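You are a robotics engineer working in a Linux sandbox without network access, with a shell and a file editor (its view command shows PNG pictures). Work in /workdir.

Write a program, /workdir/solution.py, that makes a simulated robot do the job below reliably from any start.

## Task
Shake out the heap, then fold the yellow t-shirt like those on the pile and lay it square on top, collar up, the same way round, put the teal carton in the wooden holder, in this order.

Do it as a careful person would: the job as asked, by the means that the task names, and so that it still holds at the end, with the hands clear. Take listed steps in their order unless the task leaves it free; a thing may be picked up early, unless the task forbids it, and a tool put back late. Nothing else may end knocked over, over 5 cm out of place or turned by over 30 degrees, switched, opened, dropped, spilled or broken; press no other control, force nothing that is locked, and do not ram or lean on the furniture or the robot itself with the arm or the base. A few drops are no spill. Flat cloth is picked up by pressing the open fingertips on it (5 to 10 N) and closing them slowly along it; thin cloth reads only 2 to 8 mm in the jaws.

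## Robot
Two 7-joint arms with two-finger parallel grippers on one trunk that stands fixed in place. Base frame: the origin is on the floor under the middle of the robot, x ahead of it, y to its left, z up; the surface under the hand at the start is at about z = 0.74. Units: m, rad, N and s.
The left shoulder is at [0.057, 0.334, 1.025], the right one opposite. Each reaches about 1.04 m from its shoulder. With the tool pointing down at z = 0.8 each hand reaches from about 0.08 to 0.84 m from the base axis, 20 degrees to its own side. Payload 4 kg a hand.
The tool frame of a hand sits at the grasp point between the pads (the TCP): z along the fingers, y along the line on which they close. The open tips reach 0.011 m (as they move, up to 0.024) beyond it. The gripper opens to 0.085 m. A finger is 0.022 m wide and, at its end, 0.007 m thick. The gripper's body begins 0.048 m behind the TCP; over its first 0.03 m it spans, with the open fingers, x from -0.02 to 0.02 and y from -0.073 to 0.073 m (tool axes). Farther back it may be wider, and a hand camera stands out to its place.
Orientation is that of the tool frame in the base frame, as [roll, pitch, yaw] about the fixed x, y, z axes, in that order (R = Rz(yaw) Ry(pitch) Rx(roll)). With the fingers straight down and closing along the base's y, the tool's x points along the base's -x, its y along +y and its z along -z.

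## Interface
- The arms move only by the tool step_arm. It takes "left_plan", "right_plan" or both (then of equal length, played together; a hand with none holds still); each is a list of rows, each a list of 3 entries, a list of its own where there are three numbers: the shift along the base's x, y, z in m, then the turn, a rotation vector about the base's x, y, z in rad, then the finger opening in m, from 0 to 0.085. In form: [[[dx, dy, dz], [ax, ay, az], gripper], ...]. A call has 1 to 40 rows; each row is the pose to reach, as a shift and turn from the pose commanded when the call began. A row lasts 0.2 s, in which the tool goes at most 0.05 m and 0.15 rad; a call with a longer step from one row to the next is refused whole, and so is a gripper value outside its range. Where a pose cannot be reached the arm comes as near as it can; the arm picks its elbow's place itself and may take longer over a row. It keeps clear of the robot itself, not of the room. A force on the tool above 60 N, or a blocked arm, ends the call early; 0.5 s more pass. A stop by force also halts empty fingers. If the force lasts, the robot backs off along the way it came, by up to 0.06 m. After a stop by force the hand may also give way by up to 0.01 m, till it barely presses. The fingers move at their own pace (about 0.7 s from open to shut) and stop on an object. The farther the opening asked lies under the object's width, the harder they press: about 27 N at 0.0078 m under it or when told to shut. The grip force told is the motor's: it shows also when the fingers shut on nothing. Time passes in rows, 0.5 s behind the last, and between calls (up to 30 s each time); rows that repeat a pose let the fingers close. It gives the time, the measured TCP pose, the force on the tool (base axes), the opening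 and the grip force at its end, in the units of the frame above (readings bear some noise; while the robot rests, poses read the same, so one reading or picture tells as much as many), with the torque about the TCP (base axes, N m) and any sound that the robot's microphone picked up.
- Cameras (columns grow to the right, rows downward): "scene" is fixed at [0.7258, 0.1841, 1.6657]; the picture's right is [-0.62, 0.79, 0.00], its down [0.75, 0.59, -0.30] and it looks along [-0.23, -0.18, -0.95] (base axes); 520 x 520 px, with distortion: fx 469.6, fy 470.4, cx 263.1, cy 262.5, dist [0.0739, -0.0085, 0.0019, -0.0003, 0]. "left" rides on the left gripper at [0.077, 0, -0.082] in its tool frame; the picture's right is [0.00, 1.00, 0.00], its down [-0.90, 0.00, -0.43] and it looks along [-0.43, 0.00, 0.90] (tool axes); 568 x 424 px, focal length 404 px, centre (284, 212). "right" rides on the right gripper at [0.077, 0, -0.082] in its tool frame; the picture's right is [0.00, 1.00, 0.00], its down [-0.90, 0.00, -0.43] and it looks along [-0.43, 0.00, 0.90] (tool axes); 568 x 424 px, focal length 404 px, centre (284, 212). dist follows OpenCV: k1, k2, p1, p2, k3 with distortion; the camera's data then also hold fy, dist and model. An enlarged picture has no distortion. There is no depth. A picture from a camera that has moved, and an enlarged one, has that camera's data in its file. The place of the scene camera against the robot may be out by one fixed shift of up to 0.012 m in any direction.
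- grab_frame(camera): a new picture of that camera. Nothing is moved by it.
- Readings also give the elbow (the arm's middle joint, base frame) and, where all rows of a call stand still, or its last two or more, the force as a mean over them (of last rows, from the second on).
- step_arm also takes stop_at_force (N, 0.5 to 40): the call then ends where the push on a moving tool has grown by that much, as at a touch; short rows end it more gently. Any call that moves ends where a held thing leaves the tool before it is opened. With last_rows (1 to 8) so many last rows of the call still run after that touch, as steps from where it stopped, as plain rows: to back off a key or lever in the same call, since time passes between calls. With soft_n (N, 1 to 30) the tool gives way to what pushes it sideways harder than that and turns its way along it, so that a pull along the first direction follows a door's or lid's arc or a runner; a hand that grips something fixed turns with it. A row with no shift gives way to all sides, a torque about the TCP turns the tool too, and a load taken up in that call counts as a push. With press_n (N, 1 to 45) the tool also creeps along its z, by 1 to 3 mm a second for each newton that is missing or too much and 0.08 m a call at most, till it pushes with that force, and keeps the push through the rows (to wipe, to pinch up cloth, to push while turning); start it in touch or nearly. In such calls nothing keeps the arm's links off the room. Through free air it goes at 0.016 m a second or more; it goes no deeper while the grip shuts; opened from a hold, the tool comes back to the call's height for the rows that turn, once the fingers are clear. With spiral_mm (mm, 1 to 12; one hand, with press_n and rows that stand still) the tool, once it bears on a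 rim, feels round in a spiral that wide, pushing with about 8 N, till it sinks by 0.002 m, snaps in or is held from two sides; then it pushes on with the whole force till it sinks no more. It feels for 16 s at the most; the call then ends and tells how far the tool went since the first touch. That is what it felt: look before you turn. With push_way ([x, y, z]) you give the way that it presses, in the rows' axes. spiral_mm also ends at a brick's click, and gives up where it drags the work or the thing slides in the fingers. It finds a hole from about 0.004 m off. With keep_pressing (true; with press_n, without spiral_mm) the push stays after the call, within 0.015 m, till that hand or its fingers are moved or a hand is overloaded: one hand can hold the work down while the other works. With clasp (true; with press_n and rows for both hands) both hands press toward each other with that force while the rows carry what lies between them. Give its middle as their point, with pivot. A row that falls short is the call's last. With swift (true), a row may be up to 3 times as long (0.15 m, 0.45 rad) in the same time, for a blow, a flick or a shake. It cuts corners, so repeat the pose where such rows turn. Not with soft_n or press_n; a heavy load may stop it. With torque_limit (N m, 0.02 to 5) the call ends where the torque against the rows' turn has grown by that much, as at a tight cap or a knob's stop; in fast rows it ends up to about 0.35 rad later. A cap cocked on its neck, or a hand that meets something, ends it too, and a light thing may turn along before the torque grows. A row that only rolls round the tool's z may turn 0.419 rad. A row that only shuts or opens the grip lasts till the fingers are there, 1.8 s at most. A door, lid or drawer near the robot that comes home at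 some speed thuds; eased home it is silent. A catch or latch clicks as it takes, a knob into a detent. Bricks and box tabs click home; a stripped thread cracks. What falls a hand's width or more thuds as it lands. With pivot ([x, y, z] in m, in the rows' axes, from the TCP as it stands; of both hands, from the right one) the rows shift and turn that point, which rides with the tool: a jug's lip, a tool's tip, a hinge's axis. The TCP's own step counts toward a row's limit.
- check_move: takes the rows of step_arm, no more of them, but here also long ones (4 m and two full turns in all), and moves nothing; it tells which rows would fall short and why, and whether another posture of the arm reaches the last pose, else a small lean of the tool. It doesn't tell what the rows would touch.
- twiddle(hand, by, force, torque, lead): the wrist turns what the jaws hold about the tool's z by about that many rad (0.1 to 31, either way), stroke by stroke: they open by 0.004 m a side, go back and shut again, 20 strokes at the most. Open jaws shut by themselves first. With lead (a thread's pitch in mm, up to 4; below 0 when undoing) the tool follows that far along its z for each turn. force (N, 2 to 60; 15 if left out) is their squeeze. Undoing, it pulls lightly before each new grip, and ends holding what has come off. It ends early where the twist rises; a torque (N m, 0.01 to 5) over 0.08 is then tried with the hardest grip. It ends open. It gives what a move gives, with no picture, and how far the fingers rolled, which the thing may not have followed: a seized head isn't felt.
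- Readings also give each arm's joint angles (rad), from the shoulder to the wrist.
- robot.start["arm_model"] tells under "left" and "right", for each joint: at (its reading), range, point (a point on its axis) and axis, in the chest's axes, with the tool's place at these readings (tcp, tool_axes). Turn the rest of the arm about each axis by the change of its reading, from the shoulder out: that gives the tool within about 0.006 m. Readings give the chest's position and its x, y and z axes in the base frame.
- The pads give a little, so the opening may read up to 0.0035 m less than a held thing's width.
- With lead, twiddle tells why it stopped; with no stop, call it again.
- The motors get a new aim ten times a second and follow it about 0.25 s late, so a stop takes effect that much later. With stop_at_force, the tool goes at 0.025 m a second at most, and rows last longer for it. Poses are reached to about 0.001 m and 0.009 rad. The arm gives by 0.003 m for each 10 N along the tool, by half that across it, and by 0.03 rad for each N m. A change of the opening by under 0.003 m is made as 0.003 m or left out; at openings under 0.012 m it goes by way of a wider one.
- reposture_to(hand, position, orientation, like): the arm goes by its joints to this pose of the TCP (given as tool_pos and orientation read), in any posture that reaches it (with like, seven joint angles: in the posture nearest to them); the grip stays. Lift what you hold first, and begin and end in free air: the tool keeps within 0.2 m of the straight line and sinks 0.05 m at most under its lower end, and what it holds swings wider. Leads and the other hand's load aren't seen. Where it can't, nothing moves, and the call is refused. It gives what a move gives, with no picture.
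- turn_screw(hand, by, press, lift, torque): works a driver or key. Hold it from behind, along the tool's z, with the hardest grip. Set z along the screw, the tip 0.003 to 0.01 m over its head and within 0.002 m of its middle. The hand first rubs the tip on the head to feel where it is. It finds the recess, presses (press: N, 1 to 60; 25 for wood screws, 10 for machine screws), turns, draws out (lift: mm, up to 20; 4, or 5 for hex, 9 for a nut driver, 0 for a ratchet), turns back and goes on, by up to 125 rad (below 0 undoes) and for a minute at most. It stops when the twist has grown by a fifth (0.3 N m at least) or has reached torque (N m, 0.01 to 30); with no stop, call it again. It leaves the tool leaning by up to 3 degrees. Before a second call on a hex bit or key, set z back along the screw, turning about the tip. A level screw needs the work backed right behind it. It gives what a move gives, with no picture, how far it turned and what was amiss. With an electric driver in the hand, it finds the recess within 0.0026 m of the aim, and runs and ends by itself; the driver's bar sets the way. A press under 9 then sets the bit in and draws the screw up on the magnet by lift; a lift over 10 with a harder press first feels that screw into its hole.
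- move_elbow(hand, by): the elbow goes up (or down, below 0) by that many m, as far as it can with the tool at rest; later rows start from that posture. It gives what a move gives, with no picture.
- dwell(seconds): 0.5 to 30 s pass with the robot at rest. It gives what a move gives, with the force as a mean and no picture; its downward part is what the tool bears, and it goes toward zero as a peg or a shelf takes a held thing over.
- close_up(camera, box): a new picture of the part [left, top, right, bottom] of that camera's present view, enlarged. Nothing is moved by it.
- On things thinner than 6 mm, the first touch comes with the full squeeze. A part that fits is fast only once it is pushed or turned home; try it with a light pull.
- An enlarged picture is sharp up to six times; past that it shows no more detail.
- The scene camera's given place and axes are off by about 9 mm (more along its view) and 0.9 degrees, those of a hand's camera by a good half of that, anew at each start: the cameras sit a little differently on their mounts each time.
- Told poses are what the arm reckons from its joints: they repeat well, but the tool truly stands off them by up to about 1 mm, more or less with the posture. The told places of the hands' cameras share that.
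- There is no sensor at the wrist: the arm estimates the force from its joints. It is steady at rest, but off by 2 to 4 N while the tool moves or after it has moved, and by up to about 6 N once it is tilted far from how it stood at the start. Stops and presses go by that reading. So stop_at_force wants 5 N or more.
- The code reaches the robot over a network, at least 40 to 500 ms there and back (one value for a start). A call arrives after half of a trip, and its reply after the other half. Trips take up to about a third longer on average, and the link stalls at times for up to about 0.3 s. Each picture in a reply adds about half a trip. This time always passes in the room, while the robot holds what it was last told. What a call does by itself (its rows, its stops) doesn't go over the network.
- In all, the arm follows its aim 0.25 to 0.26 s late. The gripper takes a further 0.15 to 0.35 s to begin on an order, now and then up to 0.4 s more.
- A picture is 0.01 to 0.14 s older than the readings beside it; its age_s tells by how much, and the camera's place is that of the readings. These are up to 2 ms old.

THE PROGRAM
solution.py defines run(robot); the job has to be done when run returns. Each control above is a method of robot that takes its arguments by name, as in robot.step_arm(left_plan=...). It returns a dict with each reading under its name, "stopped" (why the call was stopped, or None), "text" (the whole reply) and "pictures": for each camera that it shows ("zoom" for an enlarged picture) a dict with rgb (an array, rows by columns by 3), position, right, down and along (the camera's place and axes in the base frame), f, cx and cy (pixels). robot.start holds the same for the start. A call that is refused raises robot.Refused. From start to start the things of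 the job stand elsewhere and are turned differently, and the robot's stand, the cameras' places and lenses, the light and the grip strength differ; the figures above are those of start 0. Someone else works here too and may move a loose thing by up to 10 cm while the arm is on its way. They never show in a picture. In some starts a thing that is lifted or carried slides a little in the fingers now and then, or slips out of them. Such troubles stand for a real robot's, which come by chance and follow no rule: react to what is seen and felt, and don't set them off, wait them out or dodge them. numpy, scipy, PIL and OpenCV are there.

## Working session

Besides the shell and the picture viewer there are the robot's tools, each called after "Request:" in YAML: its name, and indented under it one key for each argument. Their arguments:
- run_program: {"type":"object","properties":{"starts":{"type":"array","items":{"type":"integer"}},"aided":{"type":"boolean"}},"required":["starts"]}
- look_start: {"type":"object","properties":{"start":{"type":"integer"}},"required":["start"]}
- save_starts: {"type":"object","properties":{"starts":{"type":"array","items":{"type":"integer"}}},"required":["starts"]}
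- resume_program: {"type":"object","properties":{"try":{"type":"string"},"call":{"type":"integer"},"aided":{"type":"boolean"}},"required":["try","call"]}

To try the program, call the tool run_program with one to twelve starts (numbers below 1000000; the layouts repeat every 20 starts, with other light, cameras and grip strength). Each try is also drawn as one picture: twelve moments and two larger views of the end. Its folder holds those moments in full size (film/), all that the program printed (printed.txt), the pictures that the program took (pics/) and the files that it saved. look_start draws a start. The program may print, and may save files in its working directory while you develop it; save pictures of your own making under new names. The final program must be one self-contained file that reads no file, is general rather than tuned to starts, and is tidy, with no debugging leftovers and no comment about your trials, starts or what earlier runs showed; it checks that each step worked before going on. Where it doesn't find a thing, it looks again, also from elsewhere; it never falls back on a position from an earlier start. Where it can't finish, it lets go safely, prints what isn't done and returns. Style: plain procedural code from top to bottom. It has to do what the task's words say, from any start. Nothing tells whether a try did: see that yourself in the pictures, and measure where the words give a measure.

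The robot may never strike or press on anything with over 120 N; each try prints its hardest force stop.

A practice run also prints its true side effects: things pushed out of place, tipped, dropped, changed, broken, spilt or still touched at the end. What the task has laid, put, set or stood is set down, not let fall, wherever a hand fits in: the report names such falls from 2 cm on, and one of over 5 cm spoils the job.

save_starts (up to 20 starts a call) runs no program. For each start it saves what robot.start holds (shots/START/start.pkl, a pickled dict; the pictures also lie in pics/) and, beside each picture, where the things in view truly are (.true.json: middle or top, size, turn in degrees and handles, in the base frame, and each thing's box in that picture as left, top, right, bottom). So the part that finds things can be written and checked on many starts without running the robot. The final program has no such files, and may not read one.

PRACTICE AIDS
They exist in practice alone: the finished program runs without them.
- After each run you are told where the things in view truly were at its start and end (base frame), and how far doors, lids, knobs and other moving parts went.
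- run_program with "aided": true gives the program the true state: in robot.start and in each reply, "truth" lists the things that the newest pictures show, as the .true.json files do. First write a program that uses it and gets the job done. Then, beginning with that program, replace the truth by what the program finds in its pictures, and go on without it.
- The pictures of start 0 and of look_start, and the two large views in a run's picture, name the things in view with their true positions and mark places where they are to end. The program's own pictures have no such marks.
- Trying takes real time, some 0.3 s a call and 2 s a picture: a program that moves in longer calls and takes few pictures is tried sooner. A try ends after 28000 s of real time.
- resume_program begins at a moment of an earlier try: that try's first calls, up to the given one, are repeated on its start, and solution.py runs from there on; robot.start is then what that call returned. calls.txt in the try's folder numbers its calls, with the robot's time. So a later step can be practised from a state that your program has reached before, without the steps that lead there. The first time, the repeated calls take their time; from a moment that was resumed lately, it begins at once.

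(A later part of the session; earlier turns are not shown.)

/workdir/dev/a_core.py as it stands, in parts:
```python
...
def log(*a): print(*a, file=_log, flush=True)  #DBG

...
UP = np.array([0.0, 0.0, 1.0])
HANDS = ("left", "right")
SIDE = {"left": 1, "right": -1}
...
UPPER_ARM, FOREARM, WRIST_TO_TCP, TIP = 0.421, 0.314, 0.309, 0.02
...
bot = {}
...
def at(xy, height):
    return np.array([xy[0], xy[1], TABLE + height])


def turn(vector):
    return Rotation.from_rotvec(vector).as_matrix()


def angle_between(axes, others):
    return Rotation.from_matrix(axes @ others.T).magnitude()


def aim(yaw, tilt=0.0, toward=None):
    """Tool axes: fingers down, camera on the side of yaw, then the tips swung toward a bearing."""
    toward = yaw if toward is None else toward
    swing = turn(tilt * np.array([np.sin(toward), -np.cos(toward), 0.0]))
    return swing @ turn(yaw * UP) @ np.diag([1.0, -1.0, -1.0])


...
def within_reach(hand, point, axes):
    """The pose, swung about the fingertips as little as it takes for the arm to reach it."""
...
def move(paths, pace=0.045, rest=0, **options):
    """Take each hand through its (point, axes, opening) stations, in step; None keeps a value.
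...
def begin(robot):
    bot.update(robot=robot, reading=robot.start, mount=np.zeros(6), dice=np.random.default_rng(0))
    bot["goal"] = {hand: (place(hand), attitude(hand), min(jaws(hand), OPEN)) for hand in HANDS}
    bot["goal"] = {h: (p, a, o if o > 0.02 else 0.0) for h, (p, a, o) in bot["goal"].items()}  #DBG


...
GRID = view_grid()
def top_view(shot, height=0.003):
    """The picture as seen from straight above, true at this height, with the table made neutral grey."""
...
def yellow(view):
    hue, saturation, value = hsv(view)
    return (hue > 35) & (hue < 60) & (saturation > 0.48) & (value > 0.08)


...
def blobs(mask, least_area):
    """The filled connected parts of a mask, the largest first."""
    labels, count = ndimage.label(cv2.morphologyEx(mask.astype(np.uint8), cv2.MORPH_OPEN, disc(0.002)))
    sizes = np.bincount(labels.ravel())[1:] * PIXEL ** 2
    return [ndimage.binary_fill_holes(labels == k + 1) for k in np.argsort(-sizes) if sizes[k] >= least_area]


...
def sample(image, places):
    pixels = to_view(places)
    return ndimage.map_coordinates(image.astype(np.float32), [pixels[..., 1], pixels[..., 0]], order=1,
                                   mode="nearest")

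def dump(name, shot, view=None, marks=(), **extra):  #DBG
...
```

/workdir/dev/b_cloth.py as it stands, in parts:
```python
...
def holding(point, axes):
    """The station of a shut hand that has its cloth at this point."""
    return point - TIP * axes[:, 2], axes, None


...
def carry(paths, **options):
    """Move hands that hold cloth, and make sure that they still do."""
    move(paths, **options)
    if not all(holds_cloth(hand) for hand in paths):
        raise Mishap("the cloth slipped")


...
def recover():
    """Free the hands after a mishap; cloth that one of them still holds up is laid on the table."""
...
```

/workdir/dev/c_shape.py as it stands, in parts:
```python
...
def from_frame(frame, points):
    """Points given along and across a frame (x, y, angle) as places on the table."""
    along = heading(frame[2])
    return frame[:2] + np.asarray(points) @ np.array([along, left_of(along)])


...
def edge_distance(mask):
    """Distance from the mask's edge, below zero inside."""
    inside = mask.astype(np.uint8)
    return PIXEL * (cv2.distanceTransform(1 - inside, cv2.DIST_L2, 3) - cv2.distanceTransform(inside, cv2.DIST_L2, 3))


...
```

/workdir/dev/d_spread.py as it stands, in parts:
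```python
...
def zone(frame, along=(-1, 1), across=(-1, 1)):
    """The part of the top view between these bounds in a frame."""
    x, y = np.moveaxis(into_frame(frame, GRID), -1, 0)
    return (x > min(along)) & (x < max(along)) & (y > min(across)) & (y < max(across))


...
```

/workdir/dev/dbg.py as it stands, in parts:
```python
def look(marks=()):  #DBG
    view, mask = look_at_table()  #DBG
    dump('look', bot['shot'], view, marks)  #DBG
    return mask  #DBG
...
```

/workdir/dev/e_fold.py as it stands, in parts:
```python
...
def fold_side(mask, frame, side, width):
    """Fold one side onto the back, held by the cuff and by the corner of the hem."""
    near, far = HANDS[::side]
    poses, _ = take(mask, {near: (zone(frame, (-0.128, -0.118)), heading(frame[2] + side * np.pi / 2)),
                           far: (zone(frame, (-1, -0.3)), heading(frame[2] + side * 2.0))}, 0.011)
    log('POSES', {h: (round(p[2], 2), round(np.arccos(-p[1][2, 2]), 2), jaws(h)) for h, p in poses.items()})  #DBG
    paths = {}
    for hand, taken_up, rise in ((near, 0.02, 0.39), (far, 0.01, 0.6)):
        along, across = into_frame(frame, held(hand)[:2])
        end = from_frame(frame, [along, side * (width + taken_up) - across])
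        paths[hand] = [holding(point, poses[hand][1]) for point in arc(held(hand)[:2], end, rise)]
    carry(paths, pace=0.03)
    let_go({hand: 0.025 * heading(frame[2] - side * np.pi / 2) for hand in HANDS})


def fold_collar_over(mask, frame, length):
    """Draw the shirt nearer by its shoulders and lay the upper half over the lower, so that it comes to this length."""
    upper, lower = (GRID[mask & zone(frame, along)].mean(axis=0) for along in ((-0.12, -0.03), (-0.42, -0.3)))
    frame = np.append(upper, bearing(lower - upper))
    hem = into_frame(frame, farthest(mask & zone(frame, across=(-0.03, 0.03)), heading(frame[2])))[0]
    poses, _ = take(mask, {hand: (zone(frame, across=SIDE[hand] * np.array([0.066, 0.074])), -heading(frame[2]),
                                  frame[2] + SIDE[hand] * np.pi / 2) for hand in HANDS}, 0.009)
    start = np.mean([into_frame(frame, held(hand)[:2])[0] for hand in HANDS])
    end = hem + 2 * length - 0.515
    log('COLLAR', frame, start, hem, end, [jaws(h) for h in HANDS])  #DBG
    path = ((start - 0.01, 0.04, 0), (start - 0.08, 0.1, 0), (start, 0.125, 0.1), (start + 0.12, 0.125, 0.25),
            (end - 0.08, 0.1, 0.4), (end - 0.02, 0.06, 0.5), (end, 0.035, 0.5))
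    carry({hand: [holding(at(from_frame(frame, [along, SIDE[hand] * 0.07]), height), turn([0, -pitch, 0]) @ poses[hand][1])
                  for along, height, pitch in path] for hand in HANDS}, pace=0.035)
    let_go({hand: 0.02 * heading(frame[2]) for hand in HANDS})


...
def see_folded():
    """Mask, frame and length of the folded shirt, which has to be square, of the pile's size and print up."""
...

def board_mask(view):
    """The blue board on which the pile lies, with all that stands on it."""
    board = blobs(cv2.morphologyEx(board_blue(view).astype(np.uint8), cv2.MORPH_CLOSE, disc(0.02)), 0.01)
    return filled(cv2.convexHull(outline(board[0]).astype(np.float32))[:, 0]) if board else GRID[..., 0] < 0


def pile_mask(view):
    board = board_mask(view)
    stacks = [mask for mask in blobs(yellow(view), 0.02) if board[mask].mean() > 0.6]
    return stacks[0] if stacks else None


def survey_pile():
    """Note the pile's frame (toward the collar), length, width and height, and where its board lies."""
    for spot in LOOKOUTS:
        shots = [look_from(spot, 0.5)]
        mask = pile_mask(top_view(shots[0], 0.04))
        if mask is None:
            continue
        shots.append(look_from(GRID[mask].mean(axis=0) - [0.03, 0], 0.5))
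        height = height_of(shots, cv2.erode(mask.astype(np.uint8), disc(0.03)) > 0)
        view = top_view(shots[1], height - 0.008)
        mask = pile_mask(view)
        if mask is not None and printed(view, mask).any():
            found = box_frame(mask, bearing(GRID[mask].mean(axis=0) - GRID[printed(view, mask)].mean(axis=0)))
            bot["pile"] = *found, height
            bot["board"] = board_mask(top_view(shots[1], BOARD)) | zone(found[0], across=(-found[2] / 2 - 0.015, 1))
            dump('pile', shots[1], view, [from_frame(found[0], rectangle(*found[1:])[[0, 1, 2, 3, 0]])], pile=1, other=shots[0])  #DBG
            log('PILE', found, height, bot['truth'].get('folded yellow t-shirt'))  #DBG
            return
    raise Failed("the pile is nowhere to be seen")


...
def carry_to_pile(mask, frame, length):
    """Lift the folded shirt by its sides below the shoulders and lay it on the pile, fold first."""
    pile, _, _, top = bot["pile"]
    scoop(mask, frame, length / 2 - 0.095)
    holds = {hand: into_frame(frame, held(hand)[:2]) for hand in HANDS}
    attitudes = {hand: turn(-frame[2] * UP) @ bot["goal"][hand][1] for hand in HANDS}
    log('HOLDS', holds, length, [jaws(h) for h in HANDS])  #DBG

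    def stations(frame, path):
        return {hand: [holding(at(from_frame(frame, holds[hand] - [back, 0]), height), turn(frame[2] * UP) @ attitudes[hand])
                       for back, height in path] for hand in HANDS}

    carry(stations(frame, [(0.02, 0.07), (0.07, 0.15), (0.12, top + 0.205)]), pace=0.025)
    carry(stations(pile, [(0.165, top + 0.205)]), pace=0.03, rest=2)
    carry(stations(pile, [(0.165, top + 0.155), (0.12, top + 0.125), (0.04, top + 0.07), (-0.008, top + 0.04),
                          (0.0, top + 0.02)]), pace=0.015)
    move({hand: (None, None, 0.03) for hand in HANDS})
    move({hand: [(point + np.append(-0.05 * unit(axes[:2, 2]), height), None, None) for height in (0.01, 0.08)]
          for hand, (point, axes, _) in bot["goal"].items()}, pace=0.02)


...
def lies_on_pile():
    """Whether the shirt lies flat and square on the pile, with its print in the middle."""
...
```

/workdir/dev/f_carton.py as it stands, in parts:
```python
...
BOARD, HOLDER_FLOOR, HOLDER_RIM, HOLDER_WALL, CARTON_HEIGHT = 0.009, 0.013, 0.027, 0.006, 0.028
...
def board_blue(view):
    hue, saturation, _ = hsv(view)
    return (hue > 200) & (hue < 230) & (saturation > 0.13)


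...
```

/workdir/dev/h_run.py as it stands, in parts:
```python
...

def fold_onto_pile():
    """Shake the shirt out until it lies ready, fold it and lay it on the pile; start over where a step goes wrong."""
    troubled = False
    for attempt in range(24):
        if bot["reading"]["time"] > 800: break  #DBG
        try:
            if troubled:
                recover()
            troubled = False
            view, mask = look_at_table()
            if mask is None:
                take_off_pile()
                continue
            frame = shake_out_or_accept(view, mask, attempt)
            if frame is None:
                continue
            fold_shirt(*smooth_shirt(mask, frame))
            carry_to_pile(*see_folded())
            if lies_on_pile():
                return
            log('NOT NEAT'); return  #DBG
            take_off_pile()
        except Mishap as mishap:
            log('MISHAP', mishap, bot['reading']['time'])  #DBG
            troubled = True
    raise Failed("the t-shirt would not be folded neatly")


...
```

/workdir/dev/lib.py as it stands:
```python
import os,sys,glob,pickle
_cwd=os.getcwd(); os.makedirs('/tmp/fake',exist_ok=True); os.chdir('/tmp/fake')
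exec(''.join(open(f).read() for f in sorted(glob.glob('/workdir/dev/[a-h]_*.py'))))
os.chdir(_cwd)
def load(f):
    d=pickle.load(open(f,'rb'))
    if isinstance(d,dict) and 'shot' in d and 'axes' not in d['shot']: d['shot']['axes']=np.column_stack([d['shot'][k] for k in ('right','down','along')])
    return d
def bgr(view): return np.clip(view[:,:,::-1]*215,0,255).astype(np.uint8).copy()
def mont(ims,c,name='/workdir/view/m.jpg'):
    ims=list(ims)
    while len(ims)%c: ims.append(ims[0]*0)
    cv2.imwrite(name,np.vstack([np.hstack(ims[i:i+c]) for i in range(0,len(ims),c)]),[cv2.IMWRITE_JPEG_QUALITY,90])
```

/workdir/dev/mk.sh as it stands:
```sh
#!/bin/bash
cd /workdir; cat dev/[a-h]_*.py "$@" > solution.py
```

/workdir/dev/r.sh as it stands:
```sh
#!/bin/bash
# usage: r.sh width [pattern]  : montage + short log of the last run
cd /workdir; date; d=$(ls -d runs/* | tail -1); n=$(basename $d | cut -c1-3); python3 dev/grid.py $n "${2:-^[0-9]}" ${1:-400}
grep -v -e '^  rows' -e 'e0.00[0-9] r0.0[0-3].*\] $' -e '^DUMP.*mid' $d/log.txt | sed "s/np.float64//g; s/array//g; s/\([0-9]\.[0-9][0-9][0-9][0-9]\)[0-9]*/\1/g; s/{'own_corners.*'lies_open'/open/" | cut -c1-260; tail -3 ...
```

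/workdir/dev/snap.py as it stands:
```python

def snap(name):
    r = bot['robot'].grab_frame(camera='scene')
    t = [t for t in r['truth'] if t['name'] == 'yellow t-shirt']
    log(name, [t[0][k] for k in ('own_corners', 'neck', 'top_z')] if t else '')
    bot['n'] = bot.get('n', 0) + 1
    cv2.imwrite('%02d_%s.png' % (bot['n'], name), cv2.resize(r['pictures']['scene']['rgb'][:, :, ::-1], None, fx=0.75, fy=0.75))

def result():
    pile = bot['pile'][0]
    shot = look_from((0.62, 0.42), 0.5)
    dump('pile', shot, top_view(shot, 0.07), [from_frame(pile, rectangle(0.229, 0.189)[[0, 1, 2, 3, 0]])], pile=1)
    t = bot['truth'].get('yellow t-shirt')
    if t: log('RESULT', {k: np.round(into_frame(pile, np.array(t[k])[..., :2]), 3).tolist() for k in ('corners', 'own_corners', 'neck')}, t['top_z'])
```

View /workdir/view/m.jpg

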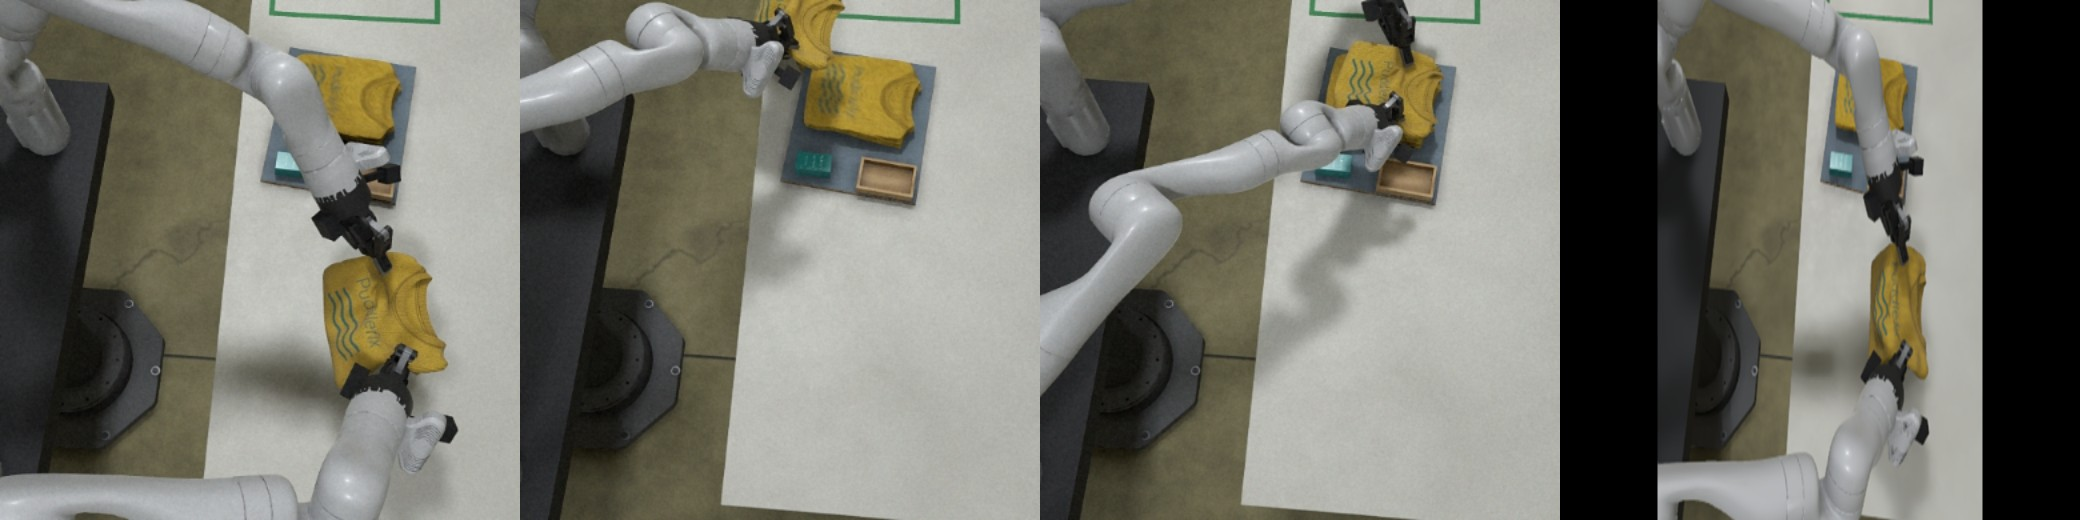

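```bash
cd /workdir; python3 - <<'E'
import re
s=open('dev/e_fold.py').read()
a=s.index('def board_mask'); b=s.index('def survey_pile')
s=s[:a]+'''def pile_mask(view):
    """The stack of yellow shirts that lies on the blue board, or None."""
    blue = board_blue(view)
    for mask in blobs(yellow(view), 0.02):
        distance = edge_distance(mask)
        if blue[(distance > 0.002) & (distance < 0.02)].mean() > 0.2:
            return mask
    return None


'''+s[b:]
s=s.replace('''            bot["board"] = board_mask(top_view(shots[1], BOARD)) | zone(found[0], across=(-found[2] / 2 - 0.015, 1))
''','''            bot["board"] = zone(found[0], (-0.15, 0.15), (-found[2] / 2 - 0.11, 1))
''')
a=s.index('    def stations(frame, path):'); b=s.index('    move({hand: (None, None, 0.03) for hand in HANDS})\n    move({hand: [(point + np.append(-0.05')
s=s[:a]+'''    def stations(frame, path):
        return {hand: [holding(at(from_frame(frame, holds[hand] - [back, 0]), height),
                               turn(frame[2] * UP) @ turn([0, -pitch, 0]) @ attitudes[hand])
                       for back, height, pitch in path] for hand in HANDS}

    carry(stations(frame, [(0.02, 0.07, 0.3), (0.07, 0.15, 0.6), (0.12, top + 0.205, 0.6)]), pace=0.025)
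    snap('raised')  #DBG
    carry(stations(pile, [(0.165, top + 0.205, 0.6)]), pace=0.03, rest=2)
    for st in [(0.165, top + 0.155, 0.6), (0.12, top + 0.125, 0.6), (0.04, top + 0.08, 0.6), (-0.008, top + 0.05, 0.5), (0.0, top + 0.02, 0.1)]:  #DBG
        carry(stations(pile, [st]), pace=0.015)  #DBG
        snap('down')  #DBG
'''+s[b:]
s=s.replace('''    mask = pile_mask(view)
    dump('done\'''','''    mask = next((mask for mask in blobs(yellow(view), 0.02) if sample(mask, pile[None, :2])[0] > 0.5), None)
    dump('done\'''')
open('dev/e_fold.py','w').write(s)
E
cat > dev/e24.py <<'E'

def run(robot):
    begin(robot)
    bot['mount'] = np.array([3, 2.1, -1.1, -1.1, 6, -1.9]) / 1000
    bot['pile'] = np.array([0.6499, 0.4432, -0.0809]), 0.221, 0.1825, 0.047
    bot['board'] = zone(bot['pile'][0], (-0.15, 0.15), (-0.2, 1))
    carry_to_pile(*see_folded())
    log(lies_on_pile())
E
bash dev/mk.sh dev/snap.py dev/e24.py; cat dev/fake.py | head -60; python3 - <<'E'
exec(open('/workdir/dev/lib.py').read())
for hand in HANDS:
  for pitch in (0,0.3,0.6,0.8):
    toward=-SIDE[hand]*0.95
    ax=turn([0,-pitch,0])@aim(toward+SIDE[hand]*np.pi/2,0.8,toward)
    out=[]
    for p in ([0.83,-0.05,0.05],[0.72,-0.05,0.25],[0.52,0.45,0.25],[0.69,0.44,0.1]):
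        pt=at([p[0],p[1]+SIDE[hand]*0.07],p[2])-TIP*ax[:,2]
        out.append(round(angle_between(within_reach(hand,pt,ax)[1],ax),2))
    print(hand,pitch,out)
E
```

```text
"""kinematics-free stand-in to catch plain errors: poses are reached exactly, pictures are stored ones"""
import json, glob, pickle, sys, os, numpy as np, time
from scipy.spatial.transform import Rotation as Rot
class Fake:
    class Refused(Exception): pass
    def __init__(s, shots):
        s.start = pickle.load(open('/workdir/shots/0/start.pkl', 'rb')); s.r = dict(s.start); s.shots = shots; s.k = 0
    def reposture_to(s, hand, position, orientation, like=None):
        s.r[hand + '_tool_pos'] = position; s.r[hand + '_orientation'] = orientation; return dict(s.r)
    def step_arm(s, left_plan=None, right_plan=None, swift=False, **k):
        for h, pl in (('left', left_plan), ('right', right_plan)):
            if pl is None: continue
            assert 1 <= len(pl) <= 40
            p, R = np.zeros(3), Rot.identity()
            for d, a, g in pl:
                assert np.linalg.norm(d - p) <= (0.15 if swift else 0.05) + 1e-9, (d, p)
                assert (Rot.from_rotvec(a) * R.inv()).magnitude() <= (0.45 if swift else 0.15)
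                assert 0 <= g <= 0.085
                p, R = np.array(d), Rot.from_rotvec(a)
            if 'stop_at_force' in k: p = p * 0.1; s.r['stopped'] = 'touch'
            else: s.r['stopped'] = None
            s.r[h + '_tool_pos'] = (s.r[h + '_tool_pos'] + p).tolist()
            s.r[h + '_orientation'] = (R * Rot.from_euler('xyz', s.r[h + '_orientation'])).as_euler('xyz').tolist()
            s.r[h + '_opening'] = max(g, 0.003)
        s.r['time'] += 0.2 * len(left_plan or right_plan) + 0.5
        return dict(s.r)
    def dwell(s, seconds): return dict(s.r)
    def grab_frame(s, camera):
        if camera == 'scene': return dict(s.r, pictures=s.start['pictures'], truth=json.load(open(glob.glob('/workdir/shots/0/pics/*scene.true.json')[0]))['things'])
        s.k += 1
        return dict(s.r, pictures={camera: s.shots[min(s.k - 1, len(s.shots) - 1)]})
    def close_up(s, camera, box): return dict(s.r, pictures={'zoom': s.shots[min(max(s.k - 1, 0), len(s.shots) - 1)]})
def load(f):
    d = pickle.load(open(f, 'rb'))
    return d['shot'] if isinstance(d, dict) else d[0]
if __name__ == '__main__':
    shots = [load(f) for f in sys.argv[1:]]
    os.makedirs('/tmp/fake', exist_ok=True); os.chdir('/tmp/fake'); sys.path.insert(0, '/workdir')
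    import solution
    t = time.time(); solution.run(Fake(shots)); print('ok', time.time() - t)
left 0 [0.0, 0.0, 0.0, 0.0]
left 0.3 [0.0, 0.0, 0.0, 0.0]
left 0.6 [0.0, 0.0, 0.0, 0.0]
left 0.8 [0.0, 0.0, 0.0, 0.0]
right 0 [0.0, 0.0, 0.0, 0.0]
right 0.3 [0.0, 0.0, 0.0, 0.0]
right 0.6 [0.0, 0.0, 0.0, 0.0]
right 0.8 [0.0, 0.0, 0.0, 0.0]
```

Request:
resume_program:
  try: "028_start4"
  call: 133
  aided: true

```text
start 4: the program ran to its end; ended at 366 s after 27 calls; force stops 0; side effects: none; picture: runs/029_start4/film.png
truly, at the start (base frame, m): yellow t-shirt middle [0.656, 0.073, 0.772], its own corners (two of the hem, then the upper outer ends) [[0.66, -0.006, 0.741], [0.651, 0.066, 0.741], [0.754, 0.123, 0.741], [0.579, 0.019, 0.741]], the middle of its top edge [0.678, 0.157, 0.745], 20% lying open; teal carton middle [0.562, 0.289, 0.763], turned -93.0 degrees; wooden holder top [0.706, 0.272, 0.753], turned -97.0 degrees; folded yellow t-shirt middle [0.651, 0.442, 0.78], turned -96.0 degrees; pile board middle [0.651, 0.401, 0.753], turned -97.0 degrees; folded yellow t-shirt middle [0.661, 0.439, 0.759], turned -98.0 degrees
truly, at the end (base frame, m): yellow t-shirt middle [0.646, 0.434, 0.804], its own corners (two of the hem, then the upper outer ends) [[0.704, 0.485, 0.8], [0.691, 0.393, 0.803], [0.682, 0.416, 0.795], [0.67, 0.392, 0.812]], the middle of its top edge [0.755, 0.428, 0.794], 29% lying open; teal carton middle [0.562, 0.289, 0.763], turned -93.0 degrees; wooden holder top [0.706, 0.272, 0.753], turned -97.0 degrees; folded yellow t-shirt middle [0.651, 0.442, 0.78], turned -96.0 degrees; folded yellow t-shirt middle [0.661, 0.439, 0.759], turned -98.0 degrees; pile board middle [0.651, 0.401,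 0.753], turned -97.0 degrees
```

```bash
cd /workdir; bash dev/r.sh 400; grep '^  [lr] t' runs/029_start4/log.txt | cut -c1-160 | tail -26
```

```text
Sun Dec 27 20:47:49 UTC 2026
DUMP 01_folded open: 0.31, 'top_z': 0.778}
FOLDED [ 0.8058 -0.0498  0.0181] 0.2427 0.1971 0.9233 -0.0024 ({'corners': [[-0.119, 0.098], [-0.109, -0.099], [0.105, -0.088], [0.104, 0.082]], 'own_corners': [[0.038, 0.046], [0.032, -0.034], [0.021, -0.01], [0.015, -0.044]], 'neck': [0.115, 0.002]}, 0.778)
HOLDS {'left': ([0.0362, 0.0705]), 'right': ([ 0.0442, -0.0721])} 0.2427 [0.0057, 0.0051]
raised [[[0.734, 0.003, 0.977], [0.745, -0.085, 0.967], [0.749, -0.059, 0.941], [0.718, -0.086, 0.974]], [0.787, -0.045, 0.946], 1.005]
down [[[0.539, 0.506, 0.927], [0.541, 0.418, 0.916], [0.547, 0.443, 0.89], [0.514, 0.419, 0.923]], [0.587, 0.453, 0.895], 0.954]
down [[[0.584, 0.502, 0.897], [0.586, 0.414, 0.886], [0.593, 0.439, 0.86], [0.559, 0.415, 0.893]], [0.632, 0.45, 0.866], 0.924]
down [[[0.664, 0.495, 0.852], [0.664, 0.408, 0.836], [0.659, 0.43, 0.809], [0.638, 0.408, 0.842]], [0.708, 0.443, 0.818], 0.88]
down [[[0.71, 0.492, 0.821], [0.706, 0.409, 0.811], [0.691, 0.431, 0.795], [0.683, 0.403, 0.817]], [0.744, 0.439, 0.792], 0.85]
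down [[[0.7, 0.493, 0.795], [0.7, 0.41, 0.803], [0.69, 0.431, 0.795], [0.677, 0.404, 0.807]], [0.744, 0.44, 0.792], 0.831]
posture right 361.0 [-0.061, 0.276, -0.007, 1.599, -0.012, 1.119, 0.061]
DUMP 08_done open: 0.29, 'top_z': 0.826}
DONE beyond 0.024 print -0.025 -0.007 height 0.032 ({'corners': [[-0.102, -0.098], [0.104, -0.104], [0.112, 0.077], [-0.097, 0.095]], 'own_corners': [[0.051, 0.046], [0.045, -0.047], [0.034, -0.025], [0.024, -0.049]], 'neck': [0.106, -0.007]}, 0.826)
True
158 363.9 s grab_frame
  l t=327.1 w5 [0.832 0.035 0.776] e0.002 r0.01 0.0505 [-4.5, 2.2, 5.7] [0.3, 1.2, 0.2, 1.0, -1.3, 0.7, 0.1] 
  r t=327.1 w5 [ 0.844 -0.135  0.776] e0.002 r0.01 0.05 [0.0, -4.9, 6.7] [-0.1, 1.3, -0.3, 0.9, -0.6, 0.6, -0.1] 
  l t=329.7 w13 [0.831 0.033 0.772] e0.003 r0.00 0.0057 [0.5, -0.5, -1.2] [0.3, 1.2, 0.2, 1.0, -1.3, 0.7, 0.1] 
  r t=329.7 w13 [ 0.843 -0.133  0.774] e0.002 r0.01 0.0051 [0.9, -0.9, 0.8] [-0.1, 1.3, -0.3, 0.9, -0.6, 0.6, -0.1] 
  l t=333.4 w27 [0.705 0.031 0.996] e0.003 r0.00 0.0051 [-0.5, -1.9, -1.9] [0.5, 0.7, 0.2, 1.9, -2.5, 0.8, 1.6] 
  r t=333.4 w27 [ 0.717 -0.135  0.996] e0.002 r0.01 0.0051 [1.7, -1.2, 1.5] [-0.7, 1.2, -1.4, 1.9, -0.5, -0.4, 0.6] 
  l t=338.9 w38 [0.513 0.537 0.996] e0.003 r0.00 0.0051 [-2.1, -1.3, -1.1] [-0.7, 0.8, 0.5, 1.8, -1.4, 1.7, 1.5] 
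  r t=338.9 w38 [0.508 0.37  0.997] e0.002 r0.00 0.0051 [0.3, -2.4, 1.1] [0.7, 1.3, -1.3, 1.3, -0.7, -1.3, 0.4] 
  l t=340.6 w12 [0.513 0.537 0.945] e0.004 r0.00 0.0051 [-1.6, -1.0, -3.1] [-0.7, 0.9, 0.5, 1.8, -1.4, 1.7, 1.6] 
  r t=340.6 w12 [0.507 0.371 0.946] e0.002 r0.00 0.0051 [1.7, -2.2, 1.9] [0.7, 1.4, -1.3, 1.3, -0.6, -1.3, 0.4] 
  l t=342.6 w13 [0.559 0.534 0.915] e0.004 r0.00 0.0051 [-1.8, -2.1, -1.4] [-0.7, 0.9, 0.5, 1.7, -1.5, 1.7, 1.6] 
  r t=342.6 w13 [0.554 0.366 0.916] e0.003 r0.00 0.0051 [0.8, -3.3, 0.4] [0.6, 1.4, -1.2, 1.3, -0.5, -1.2, 0.3] 
  l t=345.4 w20 [0.638 0.527 0.871] e0.003 r0.00 0.0051 [-2.1, 0.4, -1.2] [-0.6, 1.1, 0.4, 1.5, -1.6, 1.6, 1.5] 
  r t=345.4 w20 [0.632 0.361 0.872] e0.002 r0.00 0.0051 [-0.1, -2.4, 0.4] [0.6, 1.5, -1.2, 1.1, -0.5, -1.0, 0.4] 
  l t=347.6 w20 [0.687 0.522 0.843] e0.003 r0.00 0.0051 [-3.0, -2.4, -1.7] [-0.5, 1.1, 0.4, 1.4, -1.6, 1.5, 1.3] 
  r t=347.6 w20 [0.681 0.356 0.843] e0.002 r0.00 0.0051 [1.6, -2.4, 3.1] [0.6, 1.5, -1.2, 0.9, -0.6, -0.8, 0.5] 
  l t=349.7 w21 [0.683 0.523 0.819] e0.001 r0.01 0.0051 [-0.7, -0.5, 0.9] [-0.4, 1.1, 0.5, 1.2, -1.4, 1.5, 0.8] 
  r t=349.7 w21 [0.678 0.357 0.821] e0.001 r0.00 0.0051 [1.0, -1.1, 4.1] [0.6, 1.5, -1.4, 0.7, -1.2, -0.7, 1.0] 
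  l t=352.0 w15 [0.683 0.524 0.818] e0.002 r0.01 0.0305 [-2.4, -0.9, -0.4] [-0.4, 1.1, 0.5, 1.2, -1.4, 1.5, 0.8] 
  r t=352.0 w15 [0.678 0.357 0.818] e0.002 r0.01 0.0308 [1.1, 0.5, 4.1] [0.6, 1.5, -1.4, 0.7, -1.2, -0.7, 1.0] 
  l t=354.2 w9 [0.654 0.564 0.897] e0.003 r0.00 0.03 [-2.7, -1.6, -1.4] [-0.5, 1.0, 0.6, 1.1, -1.3, 1.6, 0.7] 
  r t=354.2 w9 [0.643 0.321 0.898] e0.002 r0.00 0.0305 [1.0, -1.9, 1.5] [0.5, 1.4, -1.4, 1.0, -1.2, -0.9, 0.8] 
  l t=363.5 w1 [0.583 0.324 1.13 ] e0.003 r0.01 0.0853 [-1.1, 0.9, -0.1] [0.8, 0.2, 1.0, 1.5, -0.3, 1.1, 0.3] 
  r t=363.5 w1 [ 0.52 -0.35  1.03] e0.000 r0.00 0.0853 [0.0, 0.4, 1.9] [-0.1, 0.3, -0.0, 1.6, -0.0, 1.1, 0.1] 
  l t=365.6 w1 [0.583 0.444 1.129] e0.003 r0.00 0.0853 [-0.9, 0.2, 0.4] [0.4, 0.3, 1.0, 1.5, -0.5, 1.1, 0.6] 
  r t=365.6 w1 [ 0.52 -0.35  1.03] e0.000 r0.00 0.0853 [0.1, 0.2, 1.4] [-0.1, 0.3, -0.0, 1.6, -0.0, 1.1, 0.1] 
```

View /workdir/view/m.jpg

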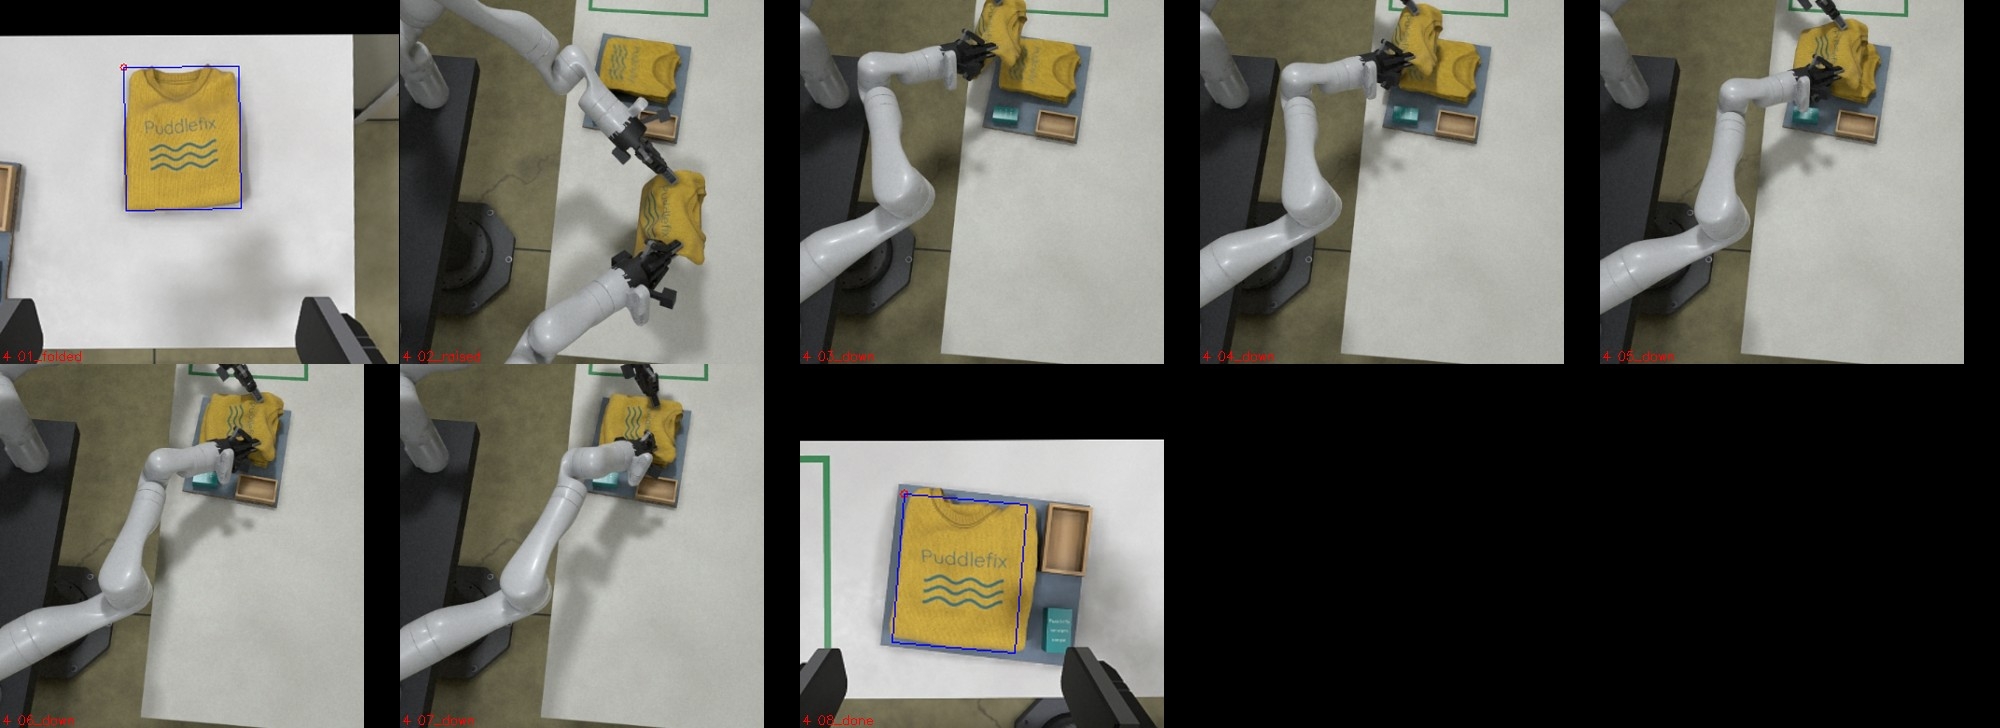

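```bash
cd /workdir; python3 - <<'E'
s=open('dev/e_fold.py').read()
a=s.index("    snap('raised')"); b=s.index('    move({hand: (None, None, 0.03) for hand in HANDS})\n    move({hand: [(point + np.append(-0.05')
s=s[:a]+'''    carry(stations(pile, [(0.165, top + 0.205, 0.6)]), pace=0.03, rest=2)
    carry(stations(pile, [(0.165, top + 0.155, 0.6), (0.12, top + 0.125, 0.6), (0.04, top + 0.085, 0.6),
                          (-0.012, top + 0.058, 0.55), (0.0, top + 0.02, 0.1)]), pace=0.015)
'''+s[b:]
s=s.replace("end = hem + 2 * length - 0.515","end = hem + 2 * length - 0.538")
s=s.replace("((near, 0.02, 0.39), (far, 0.01, 0.6))","((near, 0.014, 0.39), (far, 0.002, 0.6))")
open('dev/e_fold.py','w').write(s)
s=open('dev/h_run.py').read()
s=s.replace('''        fold_onto_pile()
        to_do.pop(0)
''','''        try: fold_onto_pile()  #DBG
        except Failed: print('shirt failed'); recover()  #DBG
        to_do.pop(0)
''')
open('dev/h_run.py','w').write(s)
E
bash dev/mk.sh; ls runs/021_start4 | head -30; cat > /tmp/t2.py <<'E'
exec(open('/workdir/dev/lib.py').read())
import glob
n=0
for f in sorted(glob.glob('/workdir/runs/01[0-7]_start*/*look.pkl'))[:400]:
    d=load(f); s=d['shot']
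    if s['position'][2]<1.15: continue
    v=top_view(s,0.04)
    ys=blobs(yellow(v),0.02)
    bl=board_blue(v)
    out=[]
    for m in ys:
        dd=edge_distance(m); out.append((np.round(GRID[m].mean(0),2).tolist(), round(bl[(dd>0.002)&(dd<0.02)].mean(),2)))
    print(f[14:],out); n+=1
    if n>25: break
E
python3 /tmp/t2.py
```

```text
01_pile.pkl
01_pile.png
02_flat.pkl
02_flat.png
03_sleeve.pkl
03_sleeve.png
04_side.pkl
04_side.png
05_sleeve.pkl
05_sleeve.png
06_side.pkl
06_side.png
07_folded.pkl
07_folded.png
cal.pkl
calls.txt
film
film.png
log.txt
pics
printed.txt
solution.py
010_start8/01_look.pkl [([0.68, -0.06], np.float64(0.0))]
010_start8/05_look.pkl [([0.67, -0.03], np.float64(0.0))]
010_start8/09_look.pkl [([0.68, -0.03], np.float64(0.0))]
010_start8/13_look.pkl [([0.67, -0.06], np.float64(0.0))]
010_start8/17_look.pkl [([0.68, -0.06], np.float64(0.0))]
011_start8/01_look.pkl [([0.68, -0.06], np.float64(0.0))]
011_start8/05_look.pkl [([0.76, -0.06], np.float64(0.0))]
012_start8/01_look.pkl [([0.76, -0.06], np.float64(0.0))]
012_start8/14_look.pkl [([0.65, 0.44], np.float64(0.03))]
013_start4/01_look.pkl [([0.68, -0.1], np.float64(0.0))]
013_start4/06_look.pkl [([0.74, -0.08], np.float64(0.0))]
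014_start4/01_look.pkl [([0.68, -0.1], np.float64(0.0))]
014_start4/06_look.pkl [([0.7, -0.06], np.float64(0.0))]
015_start4/01_look.pkl [([0.7, -0.06], np.float64(0.0))]
015_start4/02_look.pkl [([0.7, -0.09], np.float64(0.0))]
015_start4/03_look.pkl [([0.7, -0.09], np.float64(0.0))]
015_start4/04_look.pkl [([0.71, -0.06], np.float64(0.0))]
015_start4/05_look.pkl [([0.71, -0.06], np.float64(0.0))]
015_start4/08_look.pkl [([0.62, -0.06], np.float64(0.0))]
015_start4/14_look.pkl [([0.64, 0.45], np.float64(0.1))]
017_start1/09_look.pkl [([0.69, 0.43], np.float64(0.62)), ([0.66, 0.09], np.float64(0.0))]
017_start1/11_look.pkl [([0.69, 0.43], np.float64(0.62)), ([0.67, 0.09], np.float64(0.0))]
017_start11/09_look.pkl [([0.63, 0.42], np.float64(0.56)), ([0.68, 0.09], np.float64(0.0))]
017_start11/11_look.pkl [([0.63, 0.42], np.float64(0.56)), ([0.68, 0.09], np.float64(0.0))]
017_start12/09_look.pkl [([0.63, 0.42], np.float64(0.59)), ([0.67, 0.08], np.float64(0.0))]
017_start12/11_look.pkl [([0.63, 0.42], np.float64(0.59)), ([0.67, 0.08], np.float64(0.0))]
```

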